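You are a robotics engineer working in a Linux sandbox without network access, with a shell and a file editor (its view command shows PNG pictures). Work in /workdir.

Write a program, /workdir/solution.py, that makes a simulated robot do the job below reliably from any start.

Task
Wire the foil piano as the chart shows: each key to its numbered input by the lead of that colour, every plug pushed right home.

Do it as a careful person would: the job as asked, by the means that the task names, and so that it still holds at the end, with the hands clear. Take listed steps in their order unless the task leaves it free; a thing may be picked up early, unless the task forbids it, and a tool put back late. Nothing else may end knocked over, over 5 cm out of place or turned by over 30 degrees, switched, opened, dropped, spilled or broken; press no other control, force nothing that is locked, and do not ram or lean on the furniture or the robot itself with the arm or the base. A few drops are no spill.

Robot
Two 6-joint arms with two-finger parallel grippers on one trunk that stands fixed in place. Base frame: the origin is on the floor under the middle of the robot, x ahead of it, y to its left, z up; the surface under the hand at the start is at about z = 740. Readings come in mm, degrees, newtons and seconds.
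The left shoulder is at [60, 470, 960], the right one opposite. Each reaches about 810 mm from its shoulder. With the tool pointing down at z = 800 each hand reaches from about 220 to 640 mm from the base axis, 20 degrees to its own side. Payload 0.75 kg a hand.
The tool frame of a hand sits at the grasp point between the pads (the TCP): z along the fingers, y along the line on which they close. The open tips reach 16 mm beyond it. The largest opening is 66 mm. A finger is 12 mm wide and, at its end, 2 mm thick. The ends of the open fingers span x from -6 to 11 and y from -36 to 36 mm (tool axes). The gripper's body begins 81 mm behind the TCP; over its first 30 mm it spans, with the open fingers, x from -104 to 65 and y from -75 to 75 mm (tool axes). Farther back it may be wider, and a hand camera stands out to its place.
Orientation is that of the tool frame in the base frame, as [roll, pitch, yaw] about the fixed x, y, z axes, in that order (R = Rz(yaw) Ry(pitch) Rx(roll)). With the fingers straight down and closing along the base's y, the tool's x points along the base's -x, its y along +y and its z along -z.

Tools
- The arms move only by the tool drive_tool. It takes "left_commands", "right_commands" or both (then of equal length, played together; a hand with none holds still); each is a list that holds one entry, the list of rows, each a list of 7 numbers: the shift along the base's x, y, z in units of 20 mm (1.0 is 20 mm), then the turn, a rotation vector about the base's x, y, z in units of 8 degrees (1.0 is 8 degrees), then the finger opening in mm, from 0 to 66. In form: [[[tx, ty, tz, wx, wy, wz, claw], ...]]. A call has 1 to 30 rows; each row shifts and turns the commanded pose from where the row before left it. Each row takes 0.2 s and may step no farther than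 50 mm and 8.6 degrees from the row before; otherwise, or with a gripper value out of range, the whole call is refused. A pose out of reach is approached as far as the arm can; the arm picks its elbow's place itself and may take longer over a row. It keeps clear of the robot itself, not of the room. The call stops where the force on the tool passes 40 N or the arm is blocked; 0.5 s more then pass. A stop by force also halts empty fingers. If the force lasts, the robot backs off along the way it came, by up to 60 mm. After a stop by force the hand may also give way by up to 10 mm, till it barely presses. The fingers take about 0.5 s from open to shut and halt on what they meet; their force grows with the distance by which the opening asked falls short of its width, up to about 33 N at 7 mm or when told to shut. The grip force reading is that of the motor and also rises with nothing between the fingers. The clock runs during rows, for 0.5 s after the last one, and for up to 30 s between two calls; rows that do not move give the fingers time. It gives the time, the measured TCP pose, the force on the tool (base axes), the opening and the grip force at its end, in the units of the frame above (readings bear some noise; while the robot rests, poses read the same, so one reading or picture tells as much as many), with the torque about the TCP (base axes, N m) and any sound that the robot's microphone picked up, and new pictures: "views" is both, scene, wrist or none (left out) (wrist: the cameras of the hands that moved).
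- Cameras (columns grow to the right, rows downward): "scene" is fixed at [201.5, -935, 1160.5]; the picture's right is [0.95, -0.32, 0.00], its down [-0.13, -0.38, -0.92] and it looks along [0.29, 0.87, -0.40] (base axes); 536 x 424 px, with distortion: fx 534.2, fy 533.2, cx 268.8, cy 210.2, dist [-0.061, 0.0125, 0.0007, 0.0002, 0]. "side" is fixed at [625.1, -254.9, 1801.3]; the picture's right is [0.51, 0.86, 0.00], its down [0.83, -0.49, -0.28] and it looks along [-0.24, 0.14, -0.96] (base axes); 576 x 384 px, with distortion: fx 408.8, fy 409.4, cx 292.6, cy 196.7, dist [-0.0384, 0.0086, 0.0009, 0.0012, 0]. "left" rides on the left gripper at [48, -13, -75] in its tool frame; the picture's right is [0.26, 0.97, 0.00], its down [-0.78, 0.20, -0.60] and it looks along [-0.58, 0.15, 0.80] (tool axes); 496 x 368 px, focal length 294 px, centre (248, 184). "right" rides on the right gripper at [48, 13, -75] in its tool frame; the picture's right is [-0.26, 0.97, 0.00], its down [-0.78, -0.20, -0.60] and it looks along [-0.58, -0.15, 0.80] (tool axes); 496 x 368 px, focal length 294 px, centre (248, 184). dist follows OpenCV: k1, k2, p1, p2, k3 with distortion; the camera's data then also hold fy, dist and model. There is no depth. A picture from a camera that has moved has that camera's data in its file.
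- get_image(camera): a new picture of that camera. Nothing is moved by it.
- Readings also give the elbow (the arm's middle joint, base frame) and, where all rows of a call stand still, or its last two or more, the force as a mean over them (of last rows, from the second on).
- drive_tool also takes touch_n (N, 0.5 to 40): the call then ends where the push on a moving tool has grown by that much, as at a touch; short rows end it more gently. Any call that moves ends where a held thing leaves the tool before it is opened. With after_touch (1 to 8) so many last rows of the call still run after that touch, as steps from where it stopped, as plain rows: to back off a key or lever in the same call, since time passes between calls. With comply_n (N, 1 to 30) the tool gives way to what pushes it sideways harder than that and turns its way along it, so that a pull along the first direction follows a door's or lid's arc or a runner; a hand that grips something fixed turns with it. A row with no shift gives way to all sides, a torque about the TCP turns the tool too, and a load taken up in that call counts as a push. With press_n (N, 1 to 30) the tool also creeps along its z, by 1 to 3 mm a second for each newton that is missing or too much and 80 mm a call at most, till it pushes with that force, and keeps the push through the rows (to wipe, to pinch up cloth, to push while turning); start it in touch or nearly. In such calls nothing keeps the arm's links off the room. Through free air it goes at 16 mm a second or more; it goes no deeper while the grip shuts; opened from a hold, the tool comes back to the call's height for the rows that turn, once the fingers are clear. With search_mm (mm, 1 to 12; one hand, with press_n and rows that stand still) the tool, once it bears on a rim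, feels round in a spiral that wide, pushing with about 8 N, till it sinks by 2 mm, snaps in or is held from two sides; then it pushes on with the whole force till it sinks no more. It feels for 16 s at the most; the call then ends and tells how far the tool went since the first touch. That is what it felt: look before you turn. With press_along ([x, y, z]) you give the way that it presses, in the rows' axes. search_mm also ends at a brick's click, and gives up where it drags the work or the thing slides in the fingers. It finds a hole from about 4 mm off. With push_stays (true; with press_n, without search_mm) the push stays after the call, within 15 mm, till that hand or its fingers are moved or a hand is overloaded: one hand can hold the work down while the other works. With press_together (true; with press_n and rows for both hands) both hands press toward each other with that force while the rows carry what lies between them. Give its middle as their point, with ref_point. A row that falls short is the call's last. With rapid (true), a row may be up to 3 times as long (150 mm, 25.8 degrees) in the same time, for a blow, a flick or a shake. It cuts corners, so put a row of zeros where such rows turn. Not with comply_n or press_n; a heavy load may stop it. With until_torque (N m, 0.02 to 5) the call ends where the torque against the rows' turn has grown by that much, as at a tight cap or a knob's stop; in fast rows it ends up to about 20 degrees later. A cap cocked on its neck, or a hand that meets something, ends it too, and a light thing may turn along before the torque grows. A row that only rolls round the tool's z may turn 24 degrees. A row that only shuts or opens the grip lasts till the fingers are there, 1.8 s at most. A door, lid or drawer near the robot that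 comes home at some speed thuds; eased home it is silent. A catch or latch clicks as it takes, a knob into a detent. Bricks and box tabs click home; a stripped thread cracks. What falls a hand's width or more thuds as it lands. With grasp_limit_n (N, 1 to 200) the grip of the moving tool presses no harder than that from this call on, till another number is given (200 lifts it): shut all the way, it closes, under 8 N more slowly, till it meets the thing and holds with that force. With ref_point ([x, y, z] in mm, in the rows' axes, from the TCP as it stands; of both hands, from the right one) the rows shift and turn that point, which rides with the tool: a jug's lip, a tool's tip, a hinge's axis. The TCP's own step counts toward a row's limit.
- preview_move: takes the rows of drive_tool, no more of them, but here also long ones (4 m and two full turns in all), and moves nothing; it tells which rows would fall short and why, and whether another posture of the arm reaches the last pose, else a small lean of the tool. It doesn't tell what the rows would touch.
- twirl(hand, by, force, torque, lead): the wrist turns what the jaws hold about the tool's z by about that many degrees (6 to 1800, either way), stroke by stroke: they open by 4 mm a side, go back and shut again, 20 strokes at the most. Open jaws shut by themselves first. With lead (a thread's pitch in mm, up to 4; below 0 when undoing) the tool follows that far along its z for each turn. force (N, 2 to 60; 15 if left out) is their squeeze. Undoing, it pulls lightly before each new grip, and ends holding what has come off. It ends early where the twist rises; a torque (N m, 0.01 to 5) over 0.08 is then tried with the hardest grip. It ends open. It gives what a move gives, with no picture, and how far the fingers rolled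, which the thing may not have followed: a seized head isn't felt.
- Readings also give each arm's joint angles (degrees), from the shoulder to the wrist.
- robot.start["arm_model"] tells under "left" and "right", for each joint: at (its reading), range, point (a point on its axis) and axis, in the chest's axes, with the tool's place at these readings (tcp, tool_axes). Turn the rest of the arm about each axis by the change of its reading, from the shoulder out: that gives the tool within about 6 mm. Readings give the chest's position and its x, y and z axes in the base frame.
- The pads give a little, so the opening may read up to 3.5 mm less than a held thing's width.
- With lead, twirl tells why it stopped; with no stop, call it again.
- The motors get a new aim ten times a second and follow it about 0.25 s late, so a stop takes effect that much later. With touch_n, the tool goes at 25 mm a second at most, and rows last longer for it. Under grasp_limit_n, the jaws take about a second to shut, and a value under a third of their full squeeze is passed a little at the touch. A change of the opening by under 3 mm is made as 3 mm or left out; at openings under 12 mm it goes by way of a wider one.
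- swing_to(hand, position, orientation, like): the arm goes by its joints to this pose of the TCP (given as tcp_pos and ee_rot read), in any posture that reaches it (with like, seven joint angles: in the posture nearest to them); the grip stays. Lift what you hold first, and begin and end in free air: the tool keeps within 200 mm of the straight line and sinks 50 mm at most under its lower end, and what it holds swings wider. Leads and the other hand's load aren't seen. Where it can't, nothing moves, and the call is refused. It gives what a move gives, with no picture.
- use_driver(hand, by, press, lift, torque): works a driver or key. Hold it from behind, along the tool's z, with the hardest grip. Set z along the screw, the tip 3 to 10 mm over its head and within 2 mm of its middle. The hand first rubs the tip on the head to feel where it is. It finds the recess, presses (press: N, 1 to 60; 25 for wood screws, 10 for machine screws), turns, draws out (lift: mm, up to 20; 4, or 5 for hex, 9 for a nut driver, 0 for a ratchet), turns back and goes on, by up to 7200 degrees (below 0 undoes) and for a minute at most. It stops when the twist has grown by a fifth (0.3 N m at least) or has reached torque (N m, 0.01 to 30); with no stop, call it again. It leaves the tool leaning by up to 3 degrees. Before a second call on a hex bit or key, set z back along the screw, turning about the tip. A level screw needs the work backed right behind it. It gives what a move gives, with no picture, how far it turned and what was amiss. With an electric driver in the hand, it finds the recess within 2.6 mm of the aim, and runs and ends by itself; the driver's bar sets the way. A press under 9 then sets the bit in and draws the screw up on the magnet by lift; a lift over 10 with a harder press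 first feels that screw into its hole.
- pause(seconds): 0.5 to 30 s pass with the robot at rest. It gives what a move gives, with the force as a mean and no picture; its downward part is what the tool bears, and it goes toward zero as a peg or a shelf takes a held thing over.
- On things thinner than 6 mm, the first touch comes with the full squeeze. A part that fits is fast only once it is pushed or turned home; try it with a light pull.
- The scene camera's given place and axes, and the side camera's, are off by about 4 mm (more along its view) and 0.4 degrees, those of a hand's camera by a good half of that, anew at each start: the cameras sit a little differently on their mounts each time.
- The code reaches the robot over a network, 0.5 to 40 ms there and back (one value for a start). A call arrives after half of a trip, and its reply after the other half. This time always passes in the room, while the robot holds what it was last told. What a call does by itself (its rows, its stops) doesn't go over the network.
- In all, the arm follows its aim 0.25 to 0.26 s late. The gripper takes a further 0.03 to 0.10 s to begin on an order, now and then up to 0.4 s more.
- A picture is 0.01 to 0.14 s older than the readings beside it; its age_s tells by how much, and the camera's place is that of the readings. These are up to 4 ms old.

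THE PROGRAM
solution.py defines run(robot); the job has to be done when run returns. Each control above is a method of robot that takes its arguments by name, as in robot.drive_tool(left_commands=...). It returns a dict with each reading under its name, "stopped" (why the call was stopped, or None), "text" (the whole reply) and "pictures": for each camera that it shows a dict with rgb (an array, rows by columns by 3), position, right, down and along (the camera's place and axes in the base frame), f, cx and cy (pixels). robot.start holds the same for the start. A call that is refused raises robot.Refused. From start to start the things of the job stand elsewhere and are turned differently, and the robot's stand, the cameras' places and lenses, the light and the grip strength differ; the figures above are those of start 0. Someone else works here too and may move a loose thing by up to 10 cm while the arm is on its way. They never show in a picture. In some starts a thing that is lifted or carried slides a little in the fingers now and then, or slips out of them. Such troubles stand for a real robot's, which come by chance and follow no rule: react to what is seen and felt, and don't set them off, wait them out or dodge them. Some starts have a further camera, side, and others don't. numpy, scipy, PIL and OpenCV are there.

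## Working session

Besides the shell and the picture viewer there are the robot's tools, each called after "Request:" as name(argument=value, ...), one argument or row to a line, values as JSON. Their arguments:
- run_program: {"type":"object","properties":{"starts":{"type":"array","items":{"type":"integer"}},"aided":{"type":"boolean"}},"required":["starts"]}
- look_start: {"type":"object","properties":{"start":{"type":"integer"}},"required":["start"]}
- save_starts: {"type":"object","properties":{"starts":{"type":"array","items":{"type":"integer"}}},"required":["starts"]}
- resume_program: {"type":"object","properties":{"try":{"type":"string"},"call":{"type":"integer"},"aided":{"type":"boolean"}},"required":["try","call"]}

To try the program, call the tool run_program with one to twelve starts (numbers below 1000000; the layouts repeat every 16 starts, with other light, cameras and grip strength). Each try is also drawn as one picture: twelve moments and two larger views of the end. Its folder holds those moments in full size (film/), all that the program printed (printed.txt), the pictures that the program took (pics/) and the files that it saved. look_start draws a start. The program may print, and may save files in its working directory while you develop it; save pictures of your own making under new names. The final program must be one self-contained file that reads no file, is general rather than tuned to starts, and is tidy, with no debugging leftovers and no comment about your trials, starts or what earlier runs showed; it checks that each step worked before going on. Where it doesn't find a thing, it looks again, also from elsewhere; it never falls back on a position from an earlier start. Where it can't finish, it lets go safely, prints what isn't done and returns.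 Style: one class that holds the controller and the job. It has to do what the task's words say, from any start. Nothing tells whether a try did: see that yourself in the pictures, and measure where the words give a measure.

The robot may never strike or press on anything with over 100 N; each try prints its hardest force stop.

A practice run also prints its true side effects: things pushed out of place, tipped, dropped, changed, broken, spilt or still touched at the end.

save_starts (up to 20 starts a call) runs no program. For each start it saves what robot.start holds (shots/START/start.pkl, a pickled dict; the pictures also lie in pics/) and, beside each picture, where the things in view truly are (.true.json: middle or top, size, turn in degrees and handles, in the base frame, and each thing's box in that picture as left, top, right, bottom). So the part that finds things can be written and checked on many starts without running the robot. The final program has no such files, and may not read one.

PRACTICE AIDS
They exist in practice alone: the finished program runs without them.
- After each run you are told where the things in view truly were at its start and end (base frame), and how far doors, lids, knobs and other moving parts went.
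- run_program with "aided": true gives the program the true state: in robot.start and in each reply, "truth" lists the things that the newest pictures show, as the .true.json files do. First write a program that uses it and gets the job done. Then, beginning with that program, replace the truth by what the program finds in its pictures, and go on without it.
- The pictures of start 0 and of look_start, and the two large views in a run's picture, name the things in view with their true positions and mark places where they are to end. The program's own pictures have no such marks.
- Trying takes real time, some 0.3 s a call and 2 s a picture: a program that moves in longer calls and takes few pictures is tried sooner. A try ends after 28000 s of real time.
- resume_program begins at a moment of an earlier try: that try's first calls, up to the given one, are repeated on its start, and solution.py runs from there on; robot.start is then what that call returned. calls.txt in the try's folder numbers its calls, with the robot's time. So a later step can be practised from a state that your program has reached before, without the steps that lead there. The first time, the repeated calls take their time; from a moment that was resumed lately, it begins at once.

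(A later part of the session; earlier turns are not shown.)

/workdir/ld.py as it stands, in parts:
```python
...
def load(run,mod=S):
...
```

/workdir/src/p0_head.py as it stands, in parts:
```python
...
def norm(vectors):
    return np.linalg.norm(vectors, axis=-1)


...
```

View /tmp/a.png

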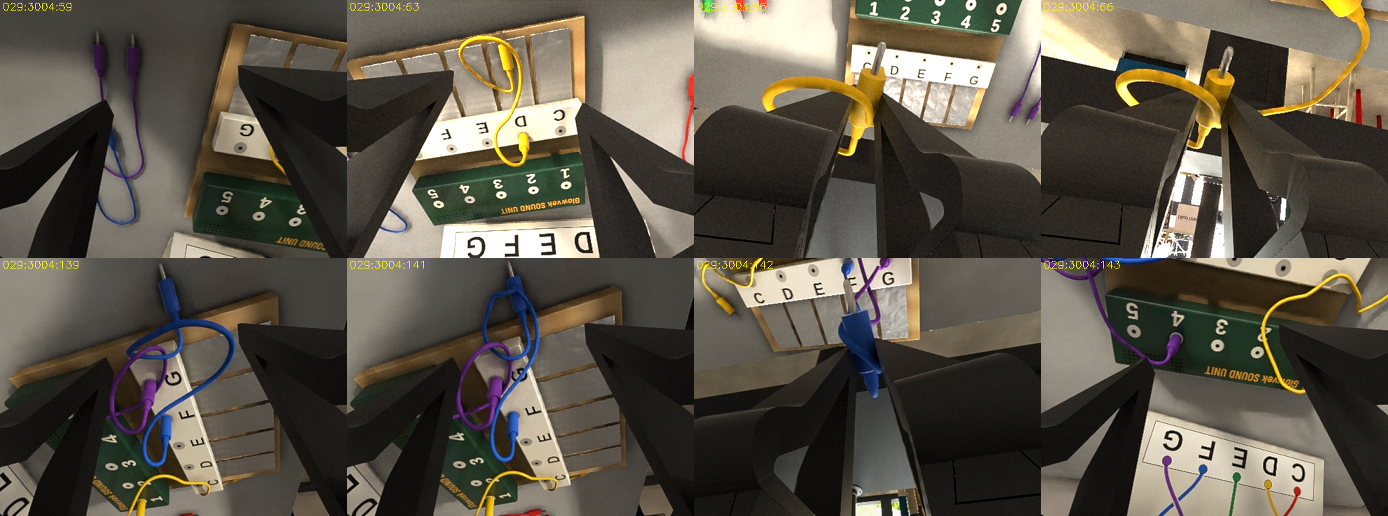

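```bash
cd /workdir && python - <<'EOF'
import glob,pickle,re,numpy as np
np.set_printoptions(precision=1,suppress=True,linewidth=200)
A=[]
for d in sorted(glob.glob('runs/02[029]_start*')):
    R={r[0]:r for r in pickle.load(open(d+'/raw.pkl','rb'))}
    for l in open(d+'/trace.txt'):
        if ' hoist [' in l:
            c=int(l.split('/')[0]); r=R.get(c+1)
            if r and R.get(c+2) and len(r[2][r[1]+'_commands'][0])==30: r=R[c+2]
            if r: A.append((d[5:].replace('_start',':'),c,np.array(r[3].get('mean force') or r[3]['wrist_force']),r[3]['opening']))
F=np.array([a[2] for a in A]); print(len(F),np.percentile(F,[1,10,50,90,99],axis=0).T)
print([(a[0],a[1],a[2],a[3]) for a in A if np.linalg.norm(a[2])>4.0])
print(np.percentile([a[3] for a in A],[1,10,50,90,99]))
# false stops of guarded moves in free air
n=0;f=0;pre=[]
for d in sorted(glob.glob('runs/022_start*')):
    for r in pickle.load(open(d+'/raw.pkl','rb')):
        if 'touch_n' in r[2]:
            pre.append((r[2]['touch_n'],bool(r[4]),np.linalg.norm(r[3]['wrist_force'])))
P=np.array(pre)
for t in (4,5,8):
    q=P[P[:,0]==t]; s=q[q[:,1]==1]; print(t,len(q),len(s),np.percentile(s[:,2],[10,25,50,75,90]) if len(s) else '')
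EOF
```

```text
420 [[-3.7 -2.9 -2.   0.3  3.1]
 [-4.  -2.9  0.3  3.6  4.7]
 [-3.  -2.4 -1.8 -0.9  1.3]]
[('020:208', 195, array([2.6, 3.6, 0.5]), 10.9), ('020:208', 293, array([-3.1, -1.9, -1.8]), 10.9), ('020:208', 459, array([-2.7,  3.5, -2.5]), 10.9), ('020:208', 619, array([-1.8,  3.1, -2.1]), 11.2), ('020:209', 145, array([-2.2, -3.8, -1.9]), 11.1), ('020:209', 256, array([-2.5,  2.9, -1.6]), 11.1), ('020:209', 507, array([-2.2,  3.5, -1.9]), 11.1), ('020:209', 659, array([-2.5,  3.5, -2.6]), 10.7), ('020:209', 700, array([-2.2, -3.3, -1.9]), 11.1), ('020:211', 236, array([-2.3,  4.2, -2.1]), 11.2), ('020:211', 459, array([-2.7,  4.1, -2. ]), 10.9), ('020:213', 138, array([-2.3,  3.2, -2. ]), 11.2), ('020:213', 249, array([-2.5, -3.8, -2. ]), 11.0), ('020:213', 354, array([-2.8,  3.6, -2.4]), 11.0), ('020:213', 459, array([-2.5, -3.2, -2.2]), 11.2), ('020:213', 607, array([-2.8,  3.5, -2.2]), 11.2), ('020:214', 280, array([-2.2, -4.5, -2.2]), 10.9), ('020:214', 503, array([-2.5, -3.6, -2. ]), 10.9), ('020:214', 607, array([-2.1,  3.1, -2. ]), 10.9), ('020:215', 190, array([-2.8,  4.5, -2.6]), 10.8), ('020:215', 298, array([-2.4, -3.1, -1.9]), 10.8), ('020:215', 349, array([-2. ,  2.7, -2.2]), 10.8), ('020:215', 469, array([-2.7,  3.9, -2.4]), 10.8), ('020:215', 708, array([-2.9,  4.4, -3.2]), 10.8), ('020:216', 241, array([-2.7,  3.6, -1.9]), 11.2), ('020:216', 431, array([-2.2,  3.4, -2.5]), 10.8), ('020:216', 572, array([-2.1,  4.4, -0.2]), 11.2), ('020:217', 140, array([-2.7, -3.7, -2. ]), 11.0), ('020:217', 245, array([-3.2,  3.8, -2.3]), 11.0), ('020:217', 376, array([-2.9,  3.9, -1.8]), 10.8), ('020:217', 488, array([-3. , -3.4, -2.4]), 11.0), ('020:217', 598, array([-2.9,  3.2, -2.3]), 11.0), ('020:217', 638, array([-3.7, -4. , -2.6]), 10.8), ('020:217', 679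, array([-3.2, -3.4, -2.1]), 10.8), ('020:219', 184, array([-2.1,  3. , -2.6]), 11.1), ('020:219', 235, array([-2.1,  4.7, -2.4]), 11.1), ('020:219', 287, array([-2.5,  2.8, -2.2]), 11.1), ('020:219', 338, array([-3. ,  4.3, -2.5]), 11.2), ('020:219', 500, array([-1.8,  2.8, -2.4]), 11.3), ('020:220', 164, array([-3.1,  3.9, -2.5]), 10.9), ('020:220', 266, array([-2.5, -2.8, -1.6]), 10.9), ('020:220', 364, array([-2.8, -3.3, -2.4]), 10.9), ('020:220', 470, array([-3.6,  3.2, -2.1]), 10.9), ('020:220', 514, array([-3.2,  2.4, -2.4]), 10.9), ('020:222', 141, array([-2. , -3.4, -2. ]), 10.8), ('020:222', 367, array([-2.3,  3.8, -1.9]), 10.8), ('020:222', 569, array([-2.1,  3.2, -1.4]), 10.8), ('020:223', 137, array([-2.5, -3.7, -2.3]), 10.8), ('020:223', 239, array([-2.5,  3.2, -2. ]), 11.2), ('020:223', 334, array([-2.6,  3.9, -2.3]), 10.8), ('020:223', 449, array([-2.9, -3.3, -1.9]), 10.8), ('020:223', 572, array([-2.5,  4. , -1.8]), 11.2), ('022:1000', 244, array([-2.7,  3.2, -1.6]), 11.0), ('022:1000', 460, array([3.6, 4.7, 2.2]), 11.0), ('022:1000', 584, array([-2. ,  5.1, -0.5]), 11.2), ('022:1001', 147, array([-3. ,  3.6, -2.5]), 11.2), ('022:1001', 266, array([-2.7, -3.8, -2. ]), 11.0), ('022:1001', 373, array([-2.6,  3.9, -1.9]), 11.2), ('022:1001', 512, array([-3.1, -3.3, -2.6]), 11.2), ('022:1001', 620, array([-3.1,  3.2, -1.8]), 11.2), ('022:1002', 203, array([-2.5,  3.2, -2.4]), 11.1), ('022:1002', 325, array([-2.5, -4.3, -2. ]), 11.1), ('022:1002', 526, array([-2.1,  3. , -2.3]), 11.1), ('022:1002', 672, array([-1.9,  3.1, -2.3]), 11.1), ('022:1003', 200, array([-1.8,  3.4, -2.7]), 11.0), ('022:1003', 310, array([-2. ,  2.8, -2.2]), 10.9), ('022:1003', 375, array([-2.5,  3.9, -2.3]), 11.0), ('022:1003', 643, array([2.4, 4.7, 1.8]), 11.0), ('022:1004', 137, array([-3.1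,  4.1, -2.3]), 11.1), ('022:1004', 326, array([-3.1, -2.5, -2. ]), 11.1), ('022:1004', 434, array([-3.3, -3.4, -2.1]), 10.9), ('022:1004', 537, array([-3.6,  3.6, -2.5]), 10.7), ('022:1004', 570, array([-3.9,  3.6, -2.6]), 11.1), ('022:1004', 622, array([-3.1,  2.3, -2.7]), 10.9), ('022:1004', 707, array([-3.6, -3.3, -2.5]), 11.1), ('022:1005', 135, array([-3. , -2.6, -1.7]), 11.0), ('022:1005', 193, array([-2.4,  3.6, -2.5]), 11.0), ('022:1005', 249, array([-3.6,  3.3, -1.8]), 11.0), ('022:1005', 283, array([-3.4,  3.3, -1.8]), 11.0), ('022:1005', 604, array([-2.5,  2.9, -2. ]), 11.0), ('022:1006', 147, array([-2.1, -3.7, -1.7]), 10.9), ('022:1006', 261, array([-2.1,  3.6, -2.1]), 10.8), ('022:1006', 374, array([-2.2,  3.2, -1.8]), 10.9), ('022:1006', 415, array([-2.4,  3.5, -2.1]), 10.9), ('022:1006', 650, array([-2.4,  3.1, -1.9]), 10.8), ('022:1007', 157, array([-2.9, -3.9, -2.3]), 11.2), ('022:1007', 269, array([-2.5,  3.3, -1.8]), 10.8), ('022:1007', 396, array([-2.8,  3.7, -2.1]), 10.8), ('022:1007', 505, array([-2.7, -3.5, -2.1]), 11.2), ('022:1007', 638, array([-2.7,  3.2, -2.5]), 11.2), ('022:1008', 170, array([3.1, 4.7, 0.3]), 11.2), ('022:1008', 464, array([-1.8,  3.2, -2. ]), 11.2), ('022:1008', 668, array([-2.7, -2.9, -1.9]), 11.2), ('022:1008', 703, array([-2.2, -3.1, -1.5]), 11.2), ('022:1008', 761, array([-2.2,  3.5, -2.2]), 11.2), ('022:1008', 869, array([-4.1, -2.5, -2.5]), 11.2), ('022:1008', 914, array([-3.9, -2.9, -2.6]), 11.2), ('022:1009', 272, array([-2.5,  3.5, -2.1]), 11.0), ('022:1009', 509, array([-2.2,  3.7, -2.3]), 11.0), ('022:1009', 617, array([-2.5,  4. , -2.1]), 11.0), ('022:1010', 451, array([-2.4,  3.9, -2.7]), 10.9), ('022:1010', 583, array([-2.3,  3.2, -2.6]), 11.2), ('022:1011', 242, array([-2.1,  4. , -2.1]), 11.1), ('022:1011',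 448, array([-2.8,  3.7, -2. ]), 11.1), ('022:1011', 515, array([-2.1,  3.1, -2.6]), 11.1), ('022:1011', 607, array([-3.1,  4.4, -2.4]), 10.8), ('022:1011', 648, array([-2.7, -4.2, -2.2]), 11.1), ('029:3000', 368, array([-3. ,  3.3, -1.4]), 11.0), ('029:3000', 422, array([-2.3,  3.1, -2.5]), 11.0), ('029:3000', 661, array([-1.7,  4.6, -0.2]), 11.0), ('029:3000', 748, array([2.6, 3.3, 0.8]), 11.0), ('029:3001', 145, array([-3. , -3.5, -2.2]), 10.6), ('029:3001', 333, array([-2.7,  3.4, -2.1]), 11.0), ('029:3001', 439, array([-2.9,  3.4, -2.2]), 11.0), ('029:3001', 613, array([-3.6, -1.7, -2.3]), 11.0), ('029:3001', 664, array([-2.7, -3.7, -2. ]), 11.0), ('029:3001', 697, array([5.3, 4.7, 0.1]), 11.0), ('029:3001', 878, array([-3.7, -3.7, -2.4]), 11.0), ('029:3002', 331, array([-3.1, -2.6, -2.1]), 10.9), ('029:3002', 385, array([-2.1,  3.1, -2.4]), 10.9), ('029:3002', 504, array([-2.5,  3.3, -1.6]), 10.9), ('029:3002', 564, array([-2.2,  3.2, -2.7]), 10.9), ('029:3002', 885, array([-2.1,  3.1, -2.4]), 10.9), ('029:3002', 1000, array([3.7, 4.3, 1.7]), 10.5), ('029:3003', 91, array([-2. ,  3.3, -2.1]), 11.0), ('029:3003', 144, array([-2.3,  4.8, -2.6]), 11.2), ('029:3003', 303, array([-1.9,  3.2, -2.3]), 11.0), ('029:3003', 358, array([-2.6,  3.6, -1.9]), 11.2), ('029:3004', 296, array([-3.1,  4.2, -2.5]), 11.2), ('029:3004', 427, array([-2.6,  3.7, -2.4]), 11.2), ('029:3004', 550, array([-3. , -3.3, -2.3]), 10.9), ('029:3004', 590, array([-2.9, -3.8, -2.1]), 10.9), ('029:3004', 709, array([ -2.1,  -2.4, -14.2]), 11.2), ('029:3004', 853, array([-2.4, -2.8, -2.1]), 10.9), ('029:3004', 990, array([-2. ,  3.4, -2.6]), 10.9), ('029:3004', 1139, array([-2.1, -3.7, -2.1]), 10.9), ('029:3004', 1217, array([-2.3,  2.6, -2.5]), 11.2), ('029:3005', 283, array([-3. , -2.2, -2.1]), 11.2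), ('029:3005', 383, array([-2.8,  3.7, -3.1]), 10.8), ('029:3005', 953, array([-3.1, -3.9, -2.2]), 11.2), ('029:3005', 1020, array([-2.5,  2.8, -2.3]), 10.8), ('029:3005', 1224, array([ 0.2,  2.8, -6.7]), 11.2), ('029:3005', 1379, array([-3.3, -3.1, -2. ]), 11.2), ('029:3005', 1417, array([-2.9,  3.3, -1.8]), 11.2), ('029:3006', 273, array([-2.3,  3.1, -1.8]), 11.3), ('029:3006', 380, array([-2. ,  3.1, -1.6]), 11.0), ('029:3006', 492, array([-2.1,  3.2, -2.3]), 11.0), ('029:3006', 748, array([-2.4, -4. , -2. ]), 11.3), ('029:3006', 814, array([-2. , -3.9, -2.4]), 11.0), ('029:3007', 140, array([-2.9, -4. , -2. ]), 11.1), ('029:3007', 246, array([-2.4,  3.6, -2.2]), 11.1), ('029:3007', 648, array([-2.2,  3. , -1.7]), 11.2), ('029:3007', 763, array([-2.7,  3.7, -2.2]), 11.1), ('029:3008', 335, array([-2.7,  3.2, -2.7]), 11.2), ('029:3008', 686, array([-3.1, -3.1, -2.2]), 11.2), ('029:3008', 877, array([-1.7,  3.5, -2.7]), 11.2), ('029:3008', 1215, array([-3.5, -2.9, -2.1]), 11.1), ('029:3009', 139, array([-2.2, -3.5, -2. ]), 11.1), ('029:3009', 255, array([-2.3,  3.4, -2.2]), 11.1), ('029:3010', 600, array([-2.3,  3.4, -2.5]), 10.9), ('029:3010', 799, array([3.7, 2.8, 0.1]), 10.8), ('029:3010', 873, array([-2.3,  3.2, -2.7]), 11.1), ('029:3011', 268, array([-1.8,  3.9, -1.8]), 11.0), ('029:3011', 559, array([-1.7,  3. , -2.4]), 11.1)]
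[10.6 10.8 11.  11.2 11.3]
4 410 381 [0.9 1.3 2.  2.9 3.8]
5 318 137 [0.9 1.3 2.2 3.4 4.5]
8 160 0 
```

```bash
cd /workdir && ls && wc -l src/*.py final_v1.py && cat src/p0_head.py src/p1_arm.py
```

```text
bl.sh
cal.pkl
cal1.py
cal2.pkl
cal2.py
cal3.py
cal4.py
cs.py
e1.py
e10.py
e2.py
e3.py
e4.py
e5.py
e6.py
e7.py
e8.py
e9.py
ed.py
exp
fin.py
final_v1.py
geo.py
held.py
ld.py
mk.sh
mkx.py
mont.py
pics
pv.py
rebuild.py
rings.py
runs
sheet.py
shots
sm.py
solution.py
src
start0
t1.py
t10.py
t11.py
t12.py
t13.py
t14.py
t15.py
t16.py
t17.py
t18.py
t19.py
t2.py
t20.py
t21.py
t22.py
t23.py
t24.py
t25.py
t26.py
t27.py
t28.py
t3.py
t30.py
t31.py
t32.py
t33.py
t34.py
t35.py
t36.py
t37.py
t38.py
t39.py
t4.py
t40.py
t41.py
t42.py
t43.py
t5.py
t50.py
t51.py
t52.py
t53.py
t54.py
t55.py
t56.py
t57.py
t58.py
t6.py
t60.py
t61.py
t62.py
t7.py
t8.py
t9.py
tr.sh
v
zv.py
    69 src/dev.py
    39 src/dev0.py
    92 src/devf.py
   141 src/p0_head.py
   172 src/p1_arm.py
   363 src/p2_see.py
   228 src/p3_plug.py
   253 src/p4_fetch.py
   417 src/p5_insert.py
    68 src/x_push.py
    13 src/x_res.py
    20 src/x_stiff.py
  1540 final_v1.py
  3415 total
"""Wires the foil piano as its chart shows.

The hands first photograph the socket rings from several sides, which tells both where the piano
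stands and how each arm's readings are off. Every plug is then picked up from above, swivelled in
a light grip against the piano's front edge until its pin leads the fingers, and pushed home.

Lengths are in mm and angles in degrees. The piano's own frame has x from the keys to the inputs,
y to the left and z as in the room.
"""
import itertools
from collections import Counter
from types import SimpleNamespace

import cv2
import numpy as np
from scipy.optimize import least_squares
from scipy.spatial.transform import Rotation

SIDE = {"left": -1, "right": 1}
OTHER = {"left": "right", "right": "left"}
UP = np.array([0.0, 0.0, 1.0])
PATIENCE = 5000.0  # seconds after which no further lead is begun

# The arm: link lengths, working ranges of the joints and the play that friction leaves them.
UPPER_ARM, FOREARM, HAND = np.array([60.0, 0.0, 300.0]), 300.0, 199.7
FLANGE = np.array([[0.0, 0.0, 1.0], [0.0, 1.0, 0.0], [-1.0, 0.0, 0.0]])
JOINT_MIN = np.array([-100.0, -60.0, 30.0, -110.0, 12.0, -171.0])
JOINT_MAX = np.array([130.0, 66.0, 168.0, 110.0, 121.0, 171.0])
JOINT_PLAY = np.array([0.22, 0.7, 0.3, 0.25, 0.25, 0.25])
JOINT_STIFFNESS = np.array([120.0, 200.0, 225.0, 55.0, 68.0, 25.0])  # N m per radian
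# Usual errors of a hand: six joint offsets, then the shift and the turn of its camera on the mount.
ERROR_SPREAD = np.array([0.8, 0.6, 0.6, 2.5, 2.0, 2.5, 2.0, 2.0, 3.5, 0.2, 0.2, 0.2])
GRIPPER_HULL = np.array([[x, s * y, z] for s in (-1, 1) for x, y, z in (
    (-104, 35, -96), (-104, 35, -140), (65, 35, -81), (25, 75, -81), (-25, 75, -81),
    (40, 40, -200), (-40, 40, -200))], float)
FINGER_OUTLINE = np.array([[20, 40, -25], [10, 1, 17], [-5, 0, 16], [-13, 0, -50]], float)

# The piano: five key sockets, then five inputs, each row from left to right.
TABLE_Z, BOARD_Z, BOARD_HALF = 740.0, 758.0, 140.0
SOCKETS = np.array([[x, y, z] for x, z in ((-11.0, 780.2), (80.0, 792.0))
                    for y in (100, 50, 0, -50, -100)])
SOCKET_NAMES = "CDEFG12345"
MARKS = np.r_[SOCKETS, SOCKETS - [24, 0, 0]]  # the sockets' rings, then their printed labels
HOLE_RADIUS, RING_RADIUS = 2.4, 7.4
FLUSH = (0.65, 0.95, 1.25)  # gap under a plug that is home, as seen after one, two or three holds

# The leads: hue and saturation, and a plug's measures from the middle of its body.
COLOURS = {"red": (1, 0.78), "yellow": (44, 0.87), "green": (135, 0.63), "blue": (222, 0.76),
           "purple": (272, 0.63)}
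PLUG_RADIUS, BODY_HALF, PIN_TIP, CONE_END = 6.0, 13.5, 27.5, -23.5
PADS = np.array([3.0, 0.0, 9.5])
HIDDEN_WIDTH_ERROR = 0.9  # the pads cover a held plug's flanks, so it looks that much farther off

# The steps of a push: newtons, and how the plug is rocked forward and sideways meanwhile.
PUSHES = ((8, 0, 0), (13, 0, 0), (16, 0, 0), (17, 3, 0), (17, -3, 0), (17, 0, 2.5), (17, 0, -2.5),
          (18, 6, 0), (18, -6, 0), (20, 0, 0), (20, 3, 3), (20, 3, -3), (20, -3, -3), (20, -3, 3))
LAST_PUSHES = ((15, 0, 0), (19, 0, 0), (19, 2, 0), (19, -2, 0), (19, 0, 2), (19, 0, -2),
               (20, 0, 0))

# Points on a plug's edges: how far along it, at what radius, how far across, which way the end
# face they lie on looks (0 on a flank), 1 if they show only on a face in sight, 1 if they are
# edges of colour rather than of brightness, and their weight.
EDGES = np.array([(along, radius, side * across, *kind) for side in (-1, 1)
                  for alongs, radius, acrosses, *kind in (
    (np.linspace(-11.5, 11.5, 9), 6.0, [6.0], 0, 0, 1, 1.0),
    ([-18.0], 3.3, [3.3], 0, 0, 1, 1.0),
    ([-21.0], 2.9, [2.9], 0, 0, 1, 1.0),
    ([20.0, 22.0, 24.0], 1.8, [1.8], 0, 0, 0, 0.5),
    ([PIN_TIP], 1.0, [0.1, 0.5], 1, 0, 0, 1.0),
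    ([BODY_HALF], 6.0, [2.4, 3.0, 3.6, 4.2, 4.8], 1, 0, 1, 1.0),
    ([BODY_HALF], 6.0, [0.8, 2.2, 3.6], 1, 1, 0, 0.7),
    ([-BODY_HALF], 6.0, [4.5, 4.9, 5.3], -1, 0, 1, 1.0),
    ([-BODY_HALF], 6.0, [0.8, 2.2, 3.4, 4.4], -1, 1, 0, 0.7),
    ([-BODY_HALF], 3.8, [0.8, 2.2], -1, 1, 0, 0.5),
    ([CONE_END], 2.6, [0.5, 1.5], -1, 1, 0, 0.7)) for along in alongs for across in acrosses])


def turn(axis, degrees):
    """Rotation matrix about axis 0, 1 or 2; an array of angles gives a stack of them."""
    angle = np.radians(degrees)
    i, j = (axis + 1) % 3, (axis + 2) % 3
    matrix = np.zeros(np.shape(angle) + (3, 3))
    matrix[..., axis, axis] = 1
    matrix[..., i, i] = matrix[..., j, j] = np.cos(angle)
    matrix[..., j, i] = np.sin(angle)
    matrix[..., i, j] = -matrix[..., j, i]
    return matrix


def facing(yaw, tilt):
    """Tool axes with the camera behind the fingers, which point down and by tilt along yaw."""
    return turn(2, yaw) @ turn(1, 180 - tilt)


def norm(vectors):
    return np.linalg.norm(vectors, axis=-1)


def unit(vectors):
    return vectors / norm(vectors)[..., None]


def bearing(vector):
    return np.degrees(np.arctan2(vector[1], vector[0]))


def wrap(degrees):
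    return (degrees + 180) % 360 - 180


class PianoWirer:
    """Controller and job."""

    def __init__(self, robot):
        self.robot = robot
        self.reading = dict(robot.start)
        chest = np.round(robot.start["chest position"])
        self.shoulder = {hand: chest + robot.start["arm_model"][hand]["point"][1] for hand in SIDE}
        self.grip = {hand: 66.0 for hand in SIDE}
        self.play = {hand: np.zeros(6) for hand in SIDE}
        self.mount = {}
        for hand in SIDE:
            place, axes = self.read_pose(hand)
            eye, eye_axes = self.given_camera(robot.start["pictures"][hand])
            self.mount[hand] = axes.T @ (eye - place), axes.T @ eye_axes
        self.error = {hand: np.zeros(12) for hand in SIDE}
        self.white = {hand: np.ones(3, np.float32) for hand in SIDE}
        self.board = None  # x, y and yaw of the piano
        self.former_boards = []
        self.sightings = []  # (view, number of the piano's stand, mark, pixel)
        self.labels = {}
        self.lying = {}  # colour: a loose plug as it was last seen
        self.caught = {}  # colour: where the cord runs under the piano
        self.filled = {}  # socket: colour of the plug in it
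        self.home = set()  # sockets whose plugs were seen to be right home
        self.tried = []  # places where the present plug was missed or put down
        self.failures = Counter()  # (hand, socket): tries that came to nothing
        self.lean = 90.0  # expected angle between the held plug and the fingers
        self.heard = set()
        self.force = self.friction = np.zeros(3)

    # ---------------------------------------------------------------- kinematics

    def forward(self, hand, joints):
        """Place and axes of the TCP; joints may be a stack."""
        side, q = SIDE[hand], np.moveaxis(joints, -1, 0)
        waist = turn(2, side * q[0])
        fore = waist @ turn(1, q[1] + q[2] - 90)
        wrist = self.shoulder[hand] + waist @ turn(1, q[1]) @ UPPER_ARM + FOREARM * fore[..., 0]
        axes = fore @ turn(0, side * q[3]) @ turn(1, q[4]) @ turn(0, side * q[5]) @ FLANGE
        return wrist + HAND * axes[..., 2], axes

    def inverse(self, hand, place, axes):
        """Joint angles for a pose; beyond its reach the arm comes out stretched."""
        side, upper = SIDE[hand], norm(UPPER_ARM)
        wrist = place - HAND * axes[:, 2] - self.shoulder[hand]
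        far = min(norm(wrist), upper + FOREARM - 0.1)
        rise = np.degrees(np.arcsin(wrist[2] / norm(wrist)))
        above, below = np.degrees(np.arccos(np.clip(
            [(far ** 2 + a * a - b * b) / (2 * a * far)
             for a, b in ((upper, FOREARM), (FOREARM, upper))], -1, 1)))
        shoulder = bearing(UPPER_ARM[::2]) - rise - above
        elbow = 90 - shoulder - rise + below
        m = (turn(2, bearing(wrist)) @ turn(1, below - rise)).T @ axes @ FLANGE.T
        return np.array([side * bearing(wrist), shoulder, elbow,
                         side * bearing([-m[2, 0], m[1, 0]]),
                         bearing([m[0, 0], norm(m[1:, 0])]),
                         side * bearing([m[0, 2], m[0, 1]])])

    def read_pose(self, hand):
        angles = self.reading[hand + "_ee_rot"]
        return (np.array(self.reading[hand + "_tcp_pos"], float),
                Rotation.from_euler("xyz", angles, degrees=True).as_matrix())

    def joints(self, hand):
        """Where the joints truly are."""
        return self.inverse(hand, *self.read_pose(hand)) + self.error[hand][:6]

    def pose(self, hand):
        return self.forward(hand, self.joints(hand))

    def to_room(self, points, board=None):
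        x, y, yaw = self.board if board is None else board
        return np.asarray(points, float) @ turn(2, yaw).T + [x, y, 0]

    def to_board(self, points):
        x, y, yaw = self.board
        return (np.asarray(points, float) - [x, y, 0]) @ turn(2, yaw)

    def strain(self, hand, place, axes):
        """How awkward a pose is; infinite if it is out of reach or the gripper has no room."""
        q = self.inverse(hand, place, axes) - self.error[hand][:6]
        if (q < JOINT_MIN).any() or (q > JOINT_MAX).any():
            return np.inf
        hull = place + GRIPPER_HULL @ axes.T
        floor = np.full(len(hull), TABLE_Z + 25)
        if self.board is not None:
            x, y, z = self.to_board(hull).T
            floor[np.maximum(abs(x), abs(y)) < BOARD_HALF + 15] = BOARD_Z + 20
            floor[(x > -55) & (abs(y) < BOARD_HALF)] = 802
            floor[(x > -30) & (abs(y) < BOARD_HALF)] = 835
            floor[x > BOARD_HALF + 28 + 0.25 * (z - TABLE_Z)] = np.inf
        if (hull[:, 2] < floor).any():
            return np.inf
        return (max(0, 50 - q[2]) / 10) ** 2 + (max(0, 30 - q[4]) / 8) ** 2 + (q[3] / 70) ** 4

    def easiest(self, hand, options):
        """The cheapest workable one of the (cost, place, axes) options as a pose, or None."""
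        best, lowest = None, np.inf
        for cost, place, axes in sorted(options, key=lambda option: option[0]):
            if cost >= lowest:
                break
            cost += self.strain(hand, place, axes)
            if cost < lowest:
                best, lowest = (place, axes), cost
        return best

    # ---------------------------------------------------------------- motion

    def send(self, hand, rows, **how):
        """Plays rows of shift and turn with the present grip; returns why they were stopped."""
        for first in range(0, len(rows), 30):
            part = [[*map(float, row), self.grip[hand]] for row in rows[first:first + 30]]
            reply = self.robot.drive_tool(**{hand + "_commands": [part]}, **how)
            self.reading.update(reply)
            self.heard |= {sound for sound in ("snap", "pop") if sound in reply["text"]}
            self.force = np.array(reply.get(hand + "_mean force") or reply[hand + "_wrist_force"])
            if reply["stopped"]:
                self.play[hand] = np.zeros(6)
                return reply["stopped"]
        return None

    def set_grip(self, hand, opening, **how):
        self.grip[hand] = float(opening)
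        self.send(hand, np.zeros((3, 6)), **how)

    def follow(self, hand, poses, step=30.0, **how):
        """Moves straight from pose to pose, taking up the joints' play wherever they reverse."""
        q, play, offset = self.joints(hand), self.play[hand], self.error[hand][:6]
        q[5] += 360 * round((self.reading[hand + "_joint angles"][6] - q[5]) / 360)
        aims = [q - offset + JOINT_PLAY * play]
        for end, end_axes in poses:
            start, axes = self.forward(hand, q)
            roll, last = q[5], self.inverse(hand, end, end_axes)
            last[5] = wrap(last[5] - offset[5]) + offset[5]
            count = int(np.ceil(max(norm(end - start) / step, abs(last - q).sum() / 9, 1)))
            for share in np.arange(1, count + 1) / count:
                along = unit(axes[:, 2] + share * (end_axes[:, 2] - axes[:, 2]))
                goal = self.inverse(hand, start + share * (end - start),
                                    np.stack([along, along, along], 1))
                goal[5] = roll + share * (last[5] - roll)
                play = np.clip(play + (goal - q) / 0.06, -1, 1)
                q = goal
                aims.append(q - offset + JOINT_PLAY * play)
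        self.play[hand] = play
        return self.send(hand, self.rows_through(hand, np.array(aims), "touch_n" not in how), **how)

    def rows_through(self, hand, joints, rest=True):
        """Rows that lead from one set of joint angles to the next, then give the arm time."""
        places, axes = self.forward(hand, joints)
        turns = Rotation.from_matrix(axes[1:] @ axes[:-1].transpose(0, 2, 1)).as_rotvec(True)
        rows = []
        for shift, spin in zip(np.diff(places, axis=0), turns):
            parts = int(max(norm(shift) / 48, norm(spin) / 8.4)) + 1
            rows += [np.r_[shift / 20, spin / 8] / parts] * parts
        return rows + [np.zeros(6)] * 3 * rest

    def bear(self, hand, tip, axes, force):
        """Turns the tool to axes about a point of it and makes that point meet this force.

        The soft joints are each sent ahead by what the lacking force will bend them.
        """
        q = self.joints(hand)
        places, turned = self.forward(hand, q + np.eye(7, 6, -1) * 0.01)
        tips = places + turned @ tip
        levers = (tips[1:] - tips[0]) / np.radians(10)
        ahead = wrap(self.inverse(hand, tips[0] - axes @ tip, axes) - q)
        ahead -= np.degrees(levers @ ((force - self.force) * [0.8, 0.8, 1]) / JOINT_STIFFNESS)
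        self.play[hand] = np.zeros(6)
        self.send(hand, self.rows_through(hand, np.linspace(q, q + ahead, 4)))

    def settle(self, hand, place, axes, within=1.0):
        """Corrects the pose until the TCP is that near; returns whether it got there."""
        for _ in range(5):
            now, now_axes = self.pose(hand)
            askew = np.degrees(Rotation.from_matrix(now_axes.T @ axes).magnitude())
            if norm(place - now) <= within and askew <= 1.5 * within:
                return True
            if self.follow(hand, [(place, axes if askew > within else now_axes)]):
                return False
        return norm(place - self.pose(hand)[0]) <= 3 * within

    def travel(self, hand, place, axes, height=None, within=None):
        """Goes to a pose by way of a height that clears whatever stands in between."""
        now, now_axes = self.pose(hand)
        if height is None:
            line = self.to_board(np.linspace(now, place, 12)) if self.board is not None else None
            crossing = line is None or ((line[:, 0] > -90) & (abs(line[:, 1]) < 175)).any()
            height = 880 if crossing else 820
        poses = [(point + UP * (height - point[2]), turned)
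                 for point, turned in ((now, now_axes), (place, axes)) if point[2] < height]
        if place[2] < height:
            stopped = self.follow(hand, poses) or self.follow(hand, [(place, axes)], 15)
        else:
            stopped = self.follow(hand, poses + [(place, axes)])
        return not stopped and (within is None or self.settle(hand, place, axes, within))

    def park(self, hand):
        place = self.shoulder[hand] + [215, 0, 40]
        if norm(self.pose(hand)[0] - place) > 40:
            self.grip[hand] = 66.0
            self.travel(hand, place, facing(0, 0))
```

```bash
cd /workdir && cat src/p4_fetch.py
```

```text
    # ---------------------------------------------------------------- fetching a plug

    def look_down(self, point, distance, yaw=None, tilt=-12):
        """A picture of a place on the table by the nearer hand that can take one."""
        for hand in sorted(SIDE, key=lambda hand: norm(point - self.shoulder[hand])):
            view = self.look(hand, point, distance, yaw=yaw, tilt=tilt, lead=17)
            if view:
                return view
        return None

    def survey(self):
        """Notes where the leads lie on either side of the piano, and which run under its edge."""
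        for y, x in ((240, -110), (240, 20), (400, 20), (400, -100),
                     (-240, -110), (-240, 20), (-360, 20), (-360, -100)):
            view = self.look_down(self.to_room([x, y, TABLE_Z]), 280)
            edge = self.to_room([[along, np.sign(y) * (BOARD_HALF + 6), TABLE_Z + 3]
                                 for along in np.arange(-BOARD_HALF, BOARD_HALF, 2)])
            for colour in COLOURS if view else ():
                cord = self.sample(self.likeness(view, colour), self.project(view, edge)) > 0.6
                if cord.any():
                    self.caught[colour] = edge[cord].mean(0)
                for plug in self.plugs_in(view, colour):
                    known = self.lying.get(colour)
                    if known is None or plug.quality > known.quality:
                        self.lying[colour] = plug

    def anchor(self, colour):
        """Where the first plug of a lead is plugged in, or None."""
        return next((self.to_room(SOCKETS[socket]) for socket, owner in self.filled.items()
                     if owner == colour), None)

    def loose_plugs(self, colour):
        """Yields picture by picture the loose plugs of a colour, from where one was last seen."""
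        spots = [self.to_room([x, y, TABLE_Z]) for x in (-100, -190, 0, 100)
                 for y in (0, 190, -190, 350, -350, 510, -510)]
        last = self.lying[colour].middle if colour in self.lying else spots[0]
        spots.sort(key=lambda spot: norm(spot - last))
        anchor, rounds = self.anchor(colour), ((260, None), (200, 50), (200, -50))
        if anchor is not None:
            spots, rounds = [spot for spot in spots if norm(spot - anchor) < 280], rounds[:1]
        for distance, yaw in rounds:
            for spot in [last] + spots:
                view = self.look_down(spot, distance, yaw=yaw)
                yield self.plugs_in(view, colour) if view else []

    def grasp_pose(self, hand, middle, pin):
        """The pose that takes a lying plug across, with its pin on the camera's side."""
        options = []
        for askew, tilt in itertools.product((0, -5, 5, -10, 10), (0, -8, 8, 16, 24)):
            axes = facing(bearing(-pin) + askew, tilt)
            options.append(((askew / 3) ** 2 + (tilt / 4) ** 2,
                            middle - 3.5 * pin - axes @ PADS, axes))
        return self.easiest(hand, options)

    def examine(self, hand, colour, plug):
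        """Brings the fingers over a plug and measures it from there; None if it isn't there."""
        self.park(OTHER[hand])
        self.grip[hand] = 66.0
        for _ in range(3):
            pose = self.grasp_pose(hand, plug.middle, plug.pin)
            if pose is None:
                return plug
            place = pose[0] + UP * max(45, self.top_near(pose[0]) + 30 - pose[0][2])
            self.travel(hand, place, pose[1], None if norm(place - self.pose(hand)[0]) > 60 else 0)
            seen = self.plugs_in(self.snap(hand), colour)
            if not seen:
                return None
            before, plug = plug, min(seen, key=lambda other: norm(other.middle - plug.middle))
            if norm(plug.middle - before.middle) < 12 and plug.pin @ before.pin > 0.95:
                break
        self.lying[colour] = plug
        return plug

    def lower(self, hand, place, axes, force):
        """Goes down gently to a pose; returns how far above it a touch has ended the way."""
        for _ in range(4):
            before = self.pose(hand)[0]
            self.follow(hand, [(place, axes)], 4, touch_n=force)
            now = self.pose(hand)[0]
            if norm(now - before) < 2.5 or now[2] - place[2] < 4:
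                break
        return now[2] - place[2]

    def pick(self, hand, plug):
        """Takes a plug from above and lifts it.

        Where a finger lands on something the hand steps aside, and at last rakes the plug outward.
        """
        place, axes = self.grasp_pose(hand, plug.middle, plug.pin)
        raised = plug.middle[2] - self.ground(plug.middle) - PLUG_RADIUS
        sink = raised + 1.5 if raised < 5 else 1.5
        outward = axes[:, 1] * np.sign(axes[:2, 1] @ (place[:2] - self.board[:2]))
        self.lean = bearing((plug.pin @ axes)[::-2])
        self.grip[hand] = 23.0
        for aside in (0, 4, -4, 9):
            above = place + aside * outward + 23 * UP
            short = self.lower(hand, above + 5 * UP, axes, 8)
            if short < 6:
                self.settle(hand, above, axes, 1.0)
                short = self.lower(hand, place + aside * outward - sink * UP, axes, 5)
                self.say('   lowered by', short, 'raised', raised, 'aside', aside)
                down = short < 6 + max(sink, 1.5)
                if not down and aside > 4:
                    self.follow(hand, [(self.pose(hand)[0] + 12 * outward - 3 * UP, axes)], 3)
                if down or aside > 4:
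                    self.set_grip(hand, 0, grasp_limit_n=200)
                    break
            else: self.say('   blocked', short, aside)
            self.follow(hand, [(self.pose(hand)[0] + 12 * UP, axes)])
        if not self.holding(hand):
            self.say('   missed', self.grip[hand], self.reading[hand + '_opening'])
            self.tried.append(plug.middle)
            self.set_grip(hand, 23)
        self.follow(hand, [(self.pose(hand)[0] + 50 * UP, axes)], 10)

    def holding(self, hand):
        return self.grip[hand] == 0 and 8 < self.reading[hand + "_opening"] < 13

    def held_plug(self, hand, colour, sunk=False):
        """The plug in the fingers, in the tool's frame; lean is its angle to their direction."""
        if not self.holding(hand):
            return None
        view = self.snap(hand)
        shot = self.shot(view, self.eye_on_tool(hand), colour,
                         np.ones(view.rgb.shape[:2], np.float32), sunk)
        ray = unit(PADS - shot.eye[0])
        upward = unit(np.cross([0, 1, 0], ray))
        frame = np.array([upward, np.cross(ray, upward), ray])

        def shape(x):
            """Unknowns: shift up and across the picture and into it, roll and pitch of the pin."""
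            pin = turn(2, x[..., 3]) @ turn(1, x[..., 4]) @ UP @ frame
            return PADS + x[..., :3] @ frame, pin

        def scores(guesses, weights=1.0):
            middle, pin = shape(guesses)
            pixels, normals, weight = self.edges(shot, middle, pin)
            fall = self.contrast(shot, pixels, normals, np.zeros(1))[0][..., 0]
            off_pads = norm(np.cross(middle - PADS, pin))
            return (((np.tanh(fall / 0.25) - 0.2) * weight * weights).sum(1)
                    - (pin[:, 1] / 0.06) ** 2 - 2 * np.log1p((off_pads / 2) ** 2))

        def best_of(guesses, weights=1.0):
            parts = np.array_split(guesses, len(guesses) // 300 + 1)
            return guesses[np.argmax(np.concatenate([scores(part, weights) for part in parts]))]

        def grid(centre, *steps):
            return centre + np.array(list(itertools.product(
                *(np.arange(-count, count + 1) * step for count, step in steps))))

        flanks = best_of(grid([0, 0, 0, 0, 90], (1, 5), (8, 0.3), (0, 0), (14, 0.8), (2, 24)),
                         EDGES[:, 3] == 0)
        plugs = []
        for pitch in range(20, 160, 14):
            guesses = grid([-3, flanks[1], 0, flanks[3], pitch],
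                           (30, 0.5), (0, 0), (1, 3), (0, 0), (1, 5))
            guesses[:, 1] += (guesses[:, 0] - flanks[0]) * np.tan(np.radians(flanks[3]))
            guess = best_of(grid(best_of(guesses), (1, 0.25), (1, 0.2), (2, 1), (1, 0.6), (1, 2)))
            x, quality = self.fit_plug(shot, shape, guess, np.array([1, 1, 1, 2, 5]), (1.6, 1.2))
            middle, pin = shape(x - [0, 0, HIDDEN_WIDTH_ERROR, 0, 0])
            lean = bearing(pin[::-2])
            score = scores(x[None])[0] - np.log1p(((lean - self.lean) / 15) ** 2)
            plugs.append(SimpleNamespace(middle=middle, pin=pin, tip=middle + PIN_TIP * pin,
                                         lean=lean, quality=quality, score=score, view=view))
        plug = max(plugs, key=lambda plug: plug.score)
        if plug.quality < 0.55:
            return None
        self.lean = plug.lean
        return plug

    def draw_out(self, hand, point):
        """Draws the held lead up and away from where its cord is caught under the board."""
        inward = self.board[2] - 90 * np.sign(self.to_board(point)[1])
        pose = self.easiest(hand, [
            ((askew / 20) ** 2 + (slant / 45 - 1) ** 2 * 9 + (tilt / 15 + 2) ** 2,
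             point + 250 * turn(2, inward + askew) @ turn(1, -slant) @ UP,
             facing(inward + askew, tilt))
            for askew in range(-60, 61, 15) for slant in (45, 30, 15) for tilt in (-30, -15, 0)])
        if pose:
            place, axes = pose
            self.follow(hand, [(point + 0.65 * (place - point), axes)])
            self.follow(hand, [(place, axes)], 10)

    def hoist(self, hand, point, yaw=None, anchor=None):
        """Holds the plug so high over a point that its cord hangs free or is nearly taut."""
        yaw = bearing(-self.pose(hand)[1][:, 0]) if yaw is None else yaw
        options = []
        for more, tilt, height in itertools.product(range(-180, 180, 30), (0, 15, -15, 30),
                                                    range(380, 220, -30)):
            place = np.r_[point[:2], TABLE_Z + height] - turn(2, yaw + more) @ [35, 0, 0]
            if anchor is None or norm(place - anchor) < 300:
                options.append(((more / 90) ** 2 + abs(tilt) / 30 + (380 - height) / 15,
                                place, facing(yaw + more, tilt)))
        pose = self.easiest(hand, options)
        self.say('   hoist', None if pose is None else self.to_board(pose[0]))
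        if pose:
            self.travel(hand, *pose, 920)

    def lay_out(self, hand, colour):
        """Leaves the held lead's other plug beside the piano, where the cord won't fling it."""
        y = self.to_board(self.pose(hand)[0])[1]
        side = np.sign(y) if abs(y) > BOARD_HALF else -SIDE[hand]
        spot = self.to_room([-65, side * (BOARD_HALF + 75), TABLE_Z])
        self.hoist(hand, spot)
        self.lying[colour] = SimpleNamespace(middle=spot, pin=UP)

    def resting_pose(self, hand, taker, colour):
        """The pose that lays the held plug flat and in line with its cord, in reach of taker."""
        anchor, now = self.anchor(colour), self.pose(hand)[0]
        source = self.lying[colour].middle if anchor is None else anchor
        others = self.tried + [plug.middle - back * plug.pin for other, plug in self.lying.items()
                               if other not in self.filled.values() for back in (0, 60, 120)]
        spots = list(itertools.product(range(-125, 0, 30), (-180, 180, -205, 205, -230, 230)))
        spots += itertools.product((-110, -85), range(-100, 101, 25))
        flat, options = np.clip(self.lean - 90, -28, 16), []
        for x, y in spots:
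            middle = self.to_room([x, y, 0])
            middle[2] = self.ground(middle) + PLUG_RADIUS
            cost = (norm(middle - now) / 150 + 2 * (abs(y) < BOARD_HALF)
                    + max(0, norm(middle - source) - 240) / 5
                    + sum(max(0, 60 - norm(middle - other)) for other in others) / 20)
            beyond = middle + 25 * unit(middle + HAND * UP - self.shoulder[taker])
            for askew, tilt in itertools.product(range(-60, 61, 20), {flat, flat / 2}):
                yaw = bearing(source - middle) + askew
                axes, plumb = facing(yaw, tilt), facing(yaw, 0)
                place = middle + abs(tilt) / 8 * UP - axes @ PADS
                if self.strain(hand, place, axes) < np.inf:
                    risk = min(3, self.strain(taker, beyond - plumb @ PADS, plumb)) + sum(
                        4 for way in facing(yaw + np.array([0, -35, 35]), 0)
                        if self.grasp_pose(taker, beyond, way[:, 0]) is None)
                    crooked = (askew / 40) ** 2 + abs(tilt - flat) / 5
                    options.append((cost + risk + crooked, place, axes))
        return self.easiest(hand, options)

    def let_go(self, hand):
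        """Opens the fingers and draws them back."""
        self.set_grip(hand, 24, grasp_limit_n=200)
        place, axes = self.pose(hand)
        self.follow(hand, [(place - 50 * axes[:, 2] + 6 * UP, axes)], 12)

    def lay_down(self, hand, taker, colour):
        """Puts the held plug down for taker to pick up, or else where it is."""
        place, axes = (self.resting_pose(hand, taker, colour)
                       or (self.pose(hand)[0] * [1, 1, 0] + TABLE_Z * UP, facing(0, 0)))
        self.say('lay down', hand, self.to_board(place), 'yaw', wrap(bearing(axes[:, 0]) - self.board[2]), 'lean', self.lean)
        self.travel(hand, np.r_[place[:2], 830], axes, 860)
        self.lower(hand, place + 14 * UP, axes, 4)
        self.set_grip(hand, 0, grasp_limit_n=4)
        self.lower(hand, place, axes, 4)
        self.let_go(hand)
        self.lying[colour] = SimpleNamespace(middle=place, pin=axes[:, 0])
        self.tried.append(place)
```

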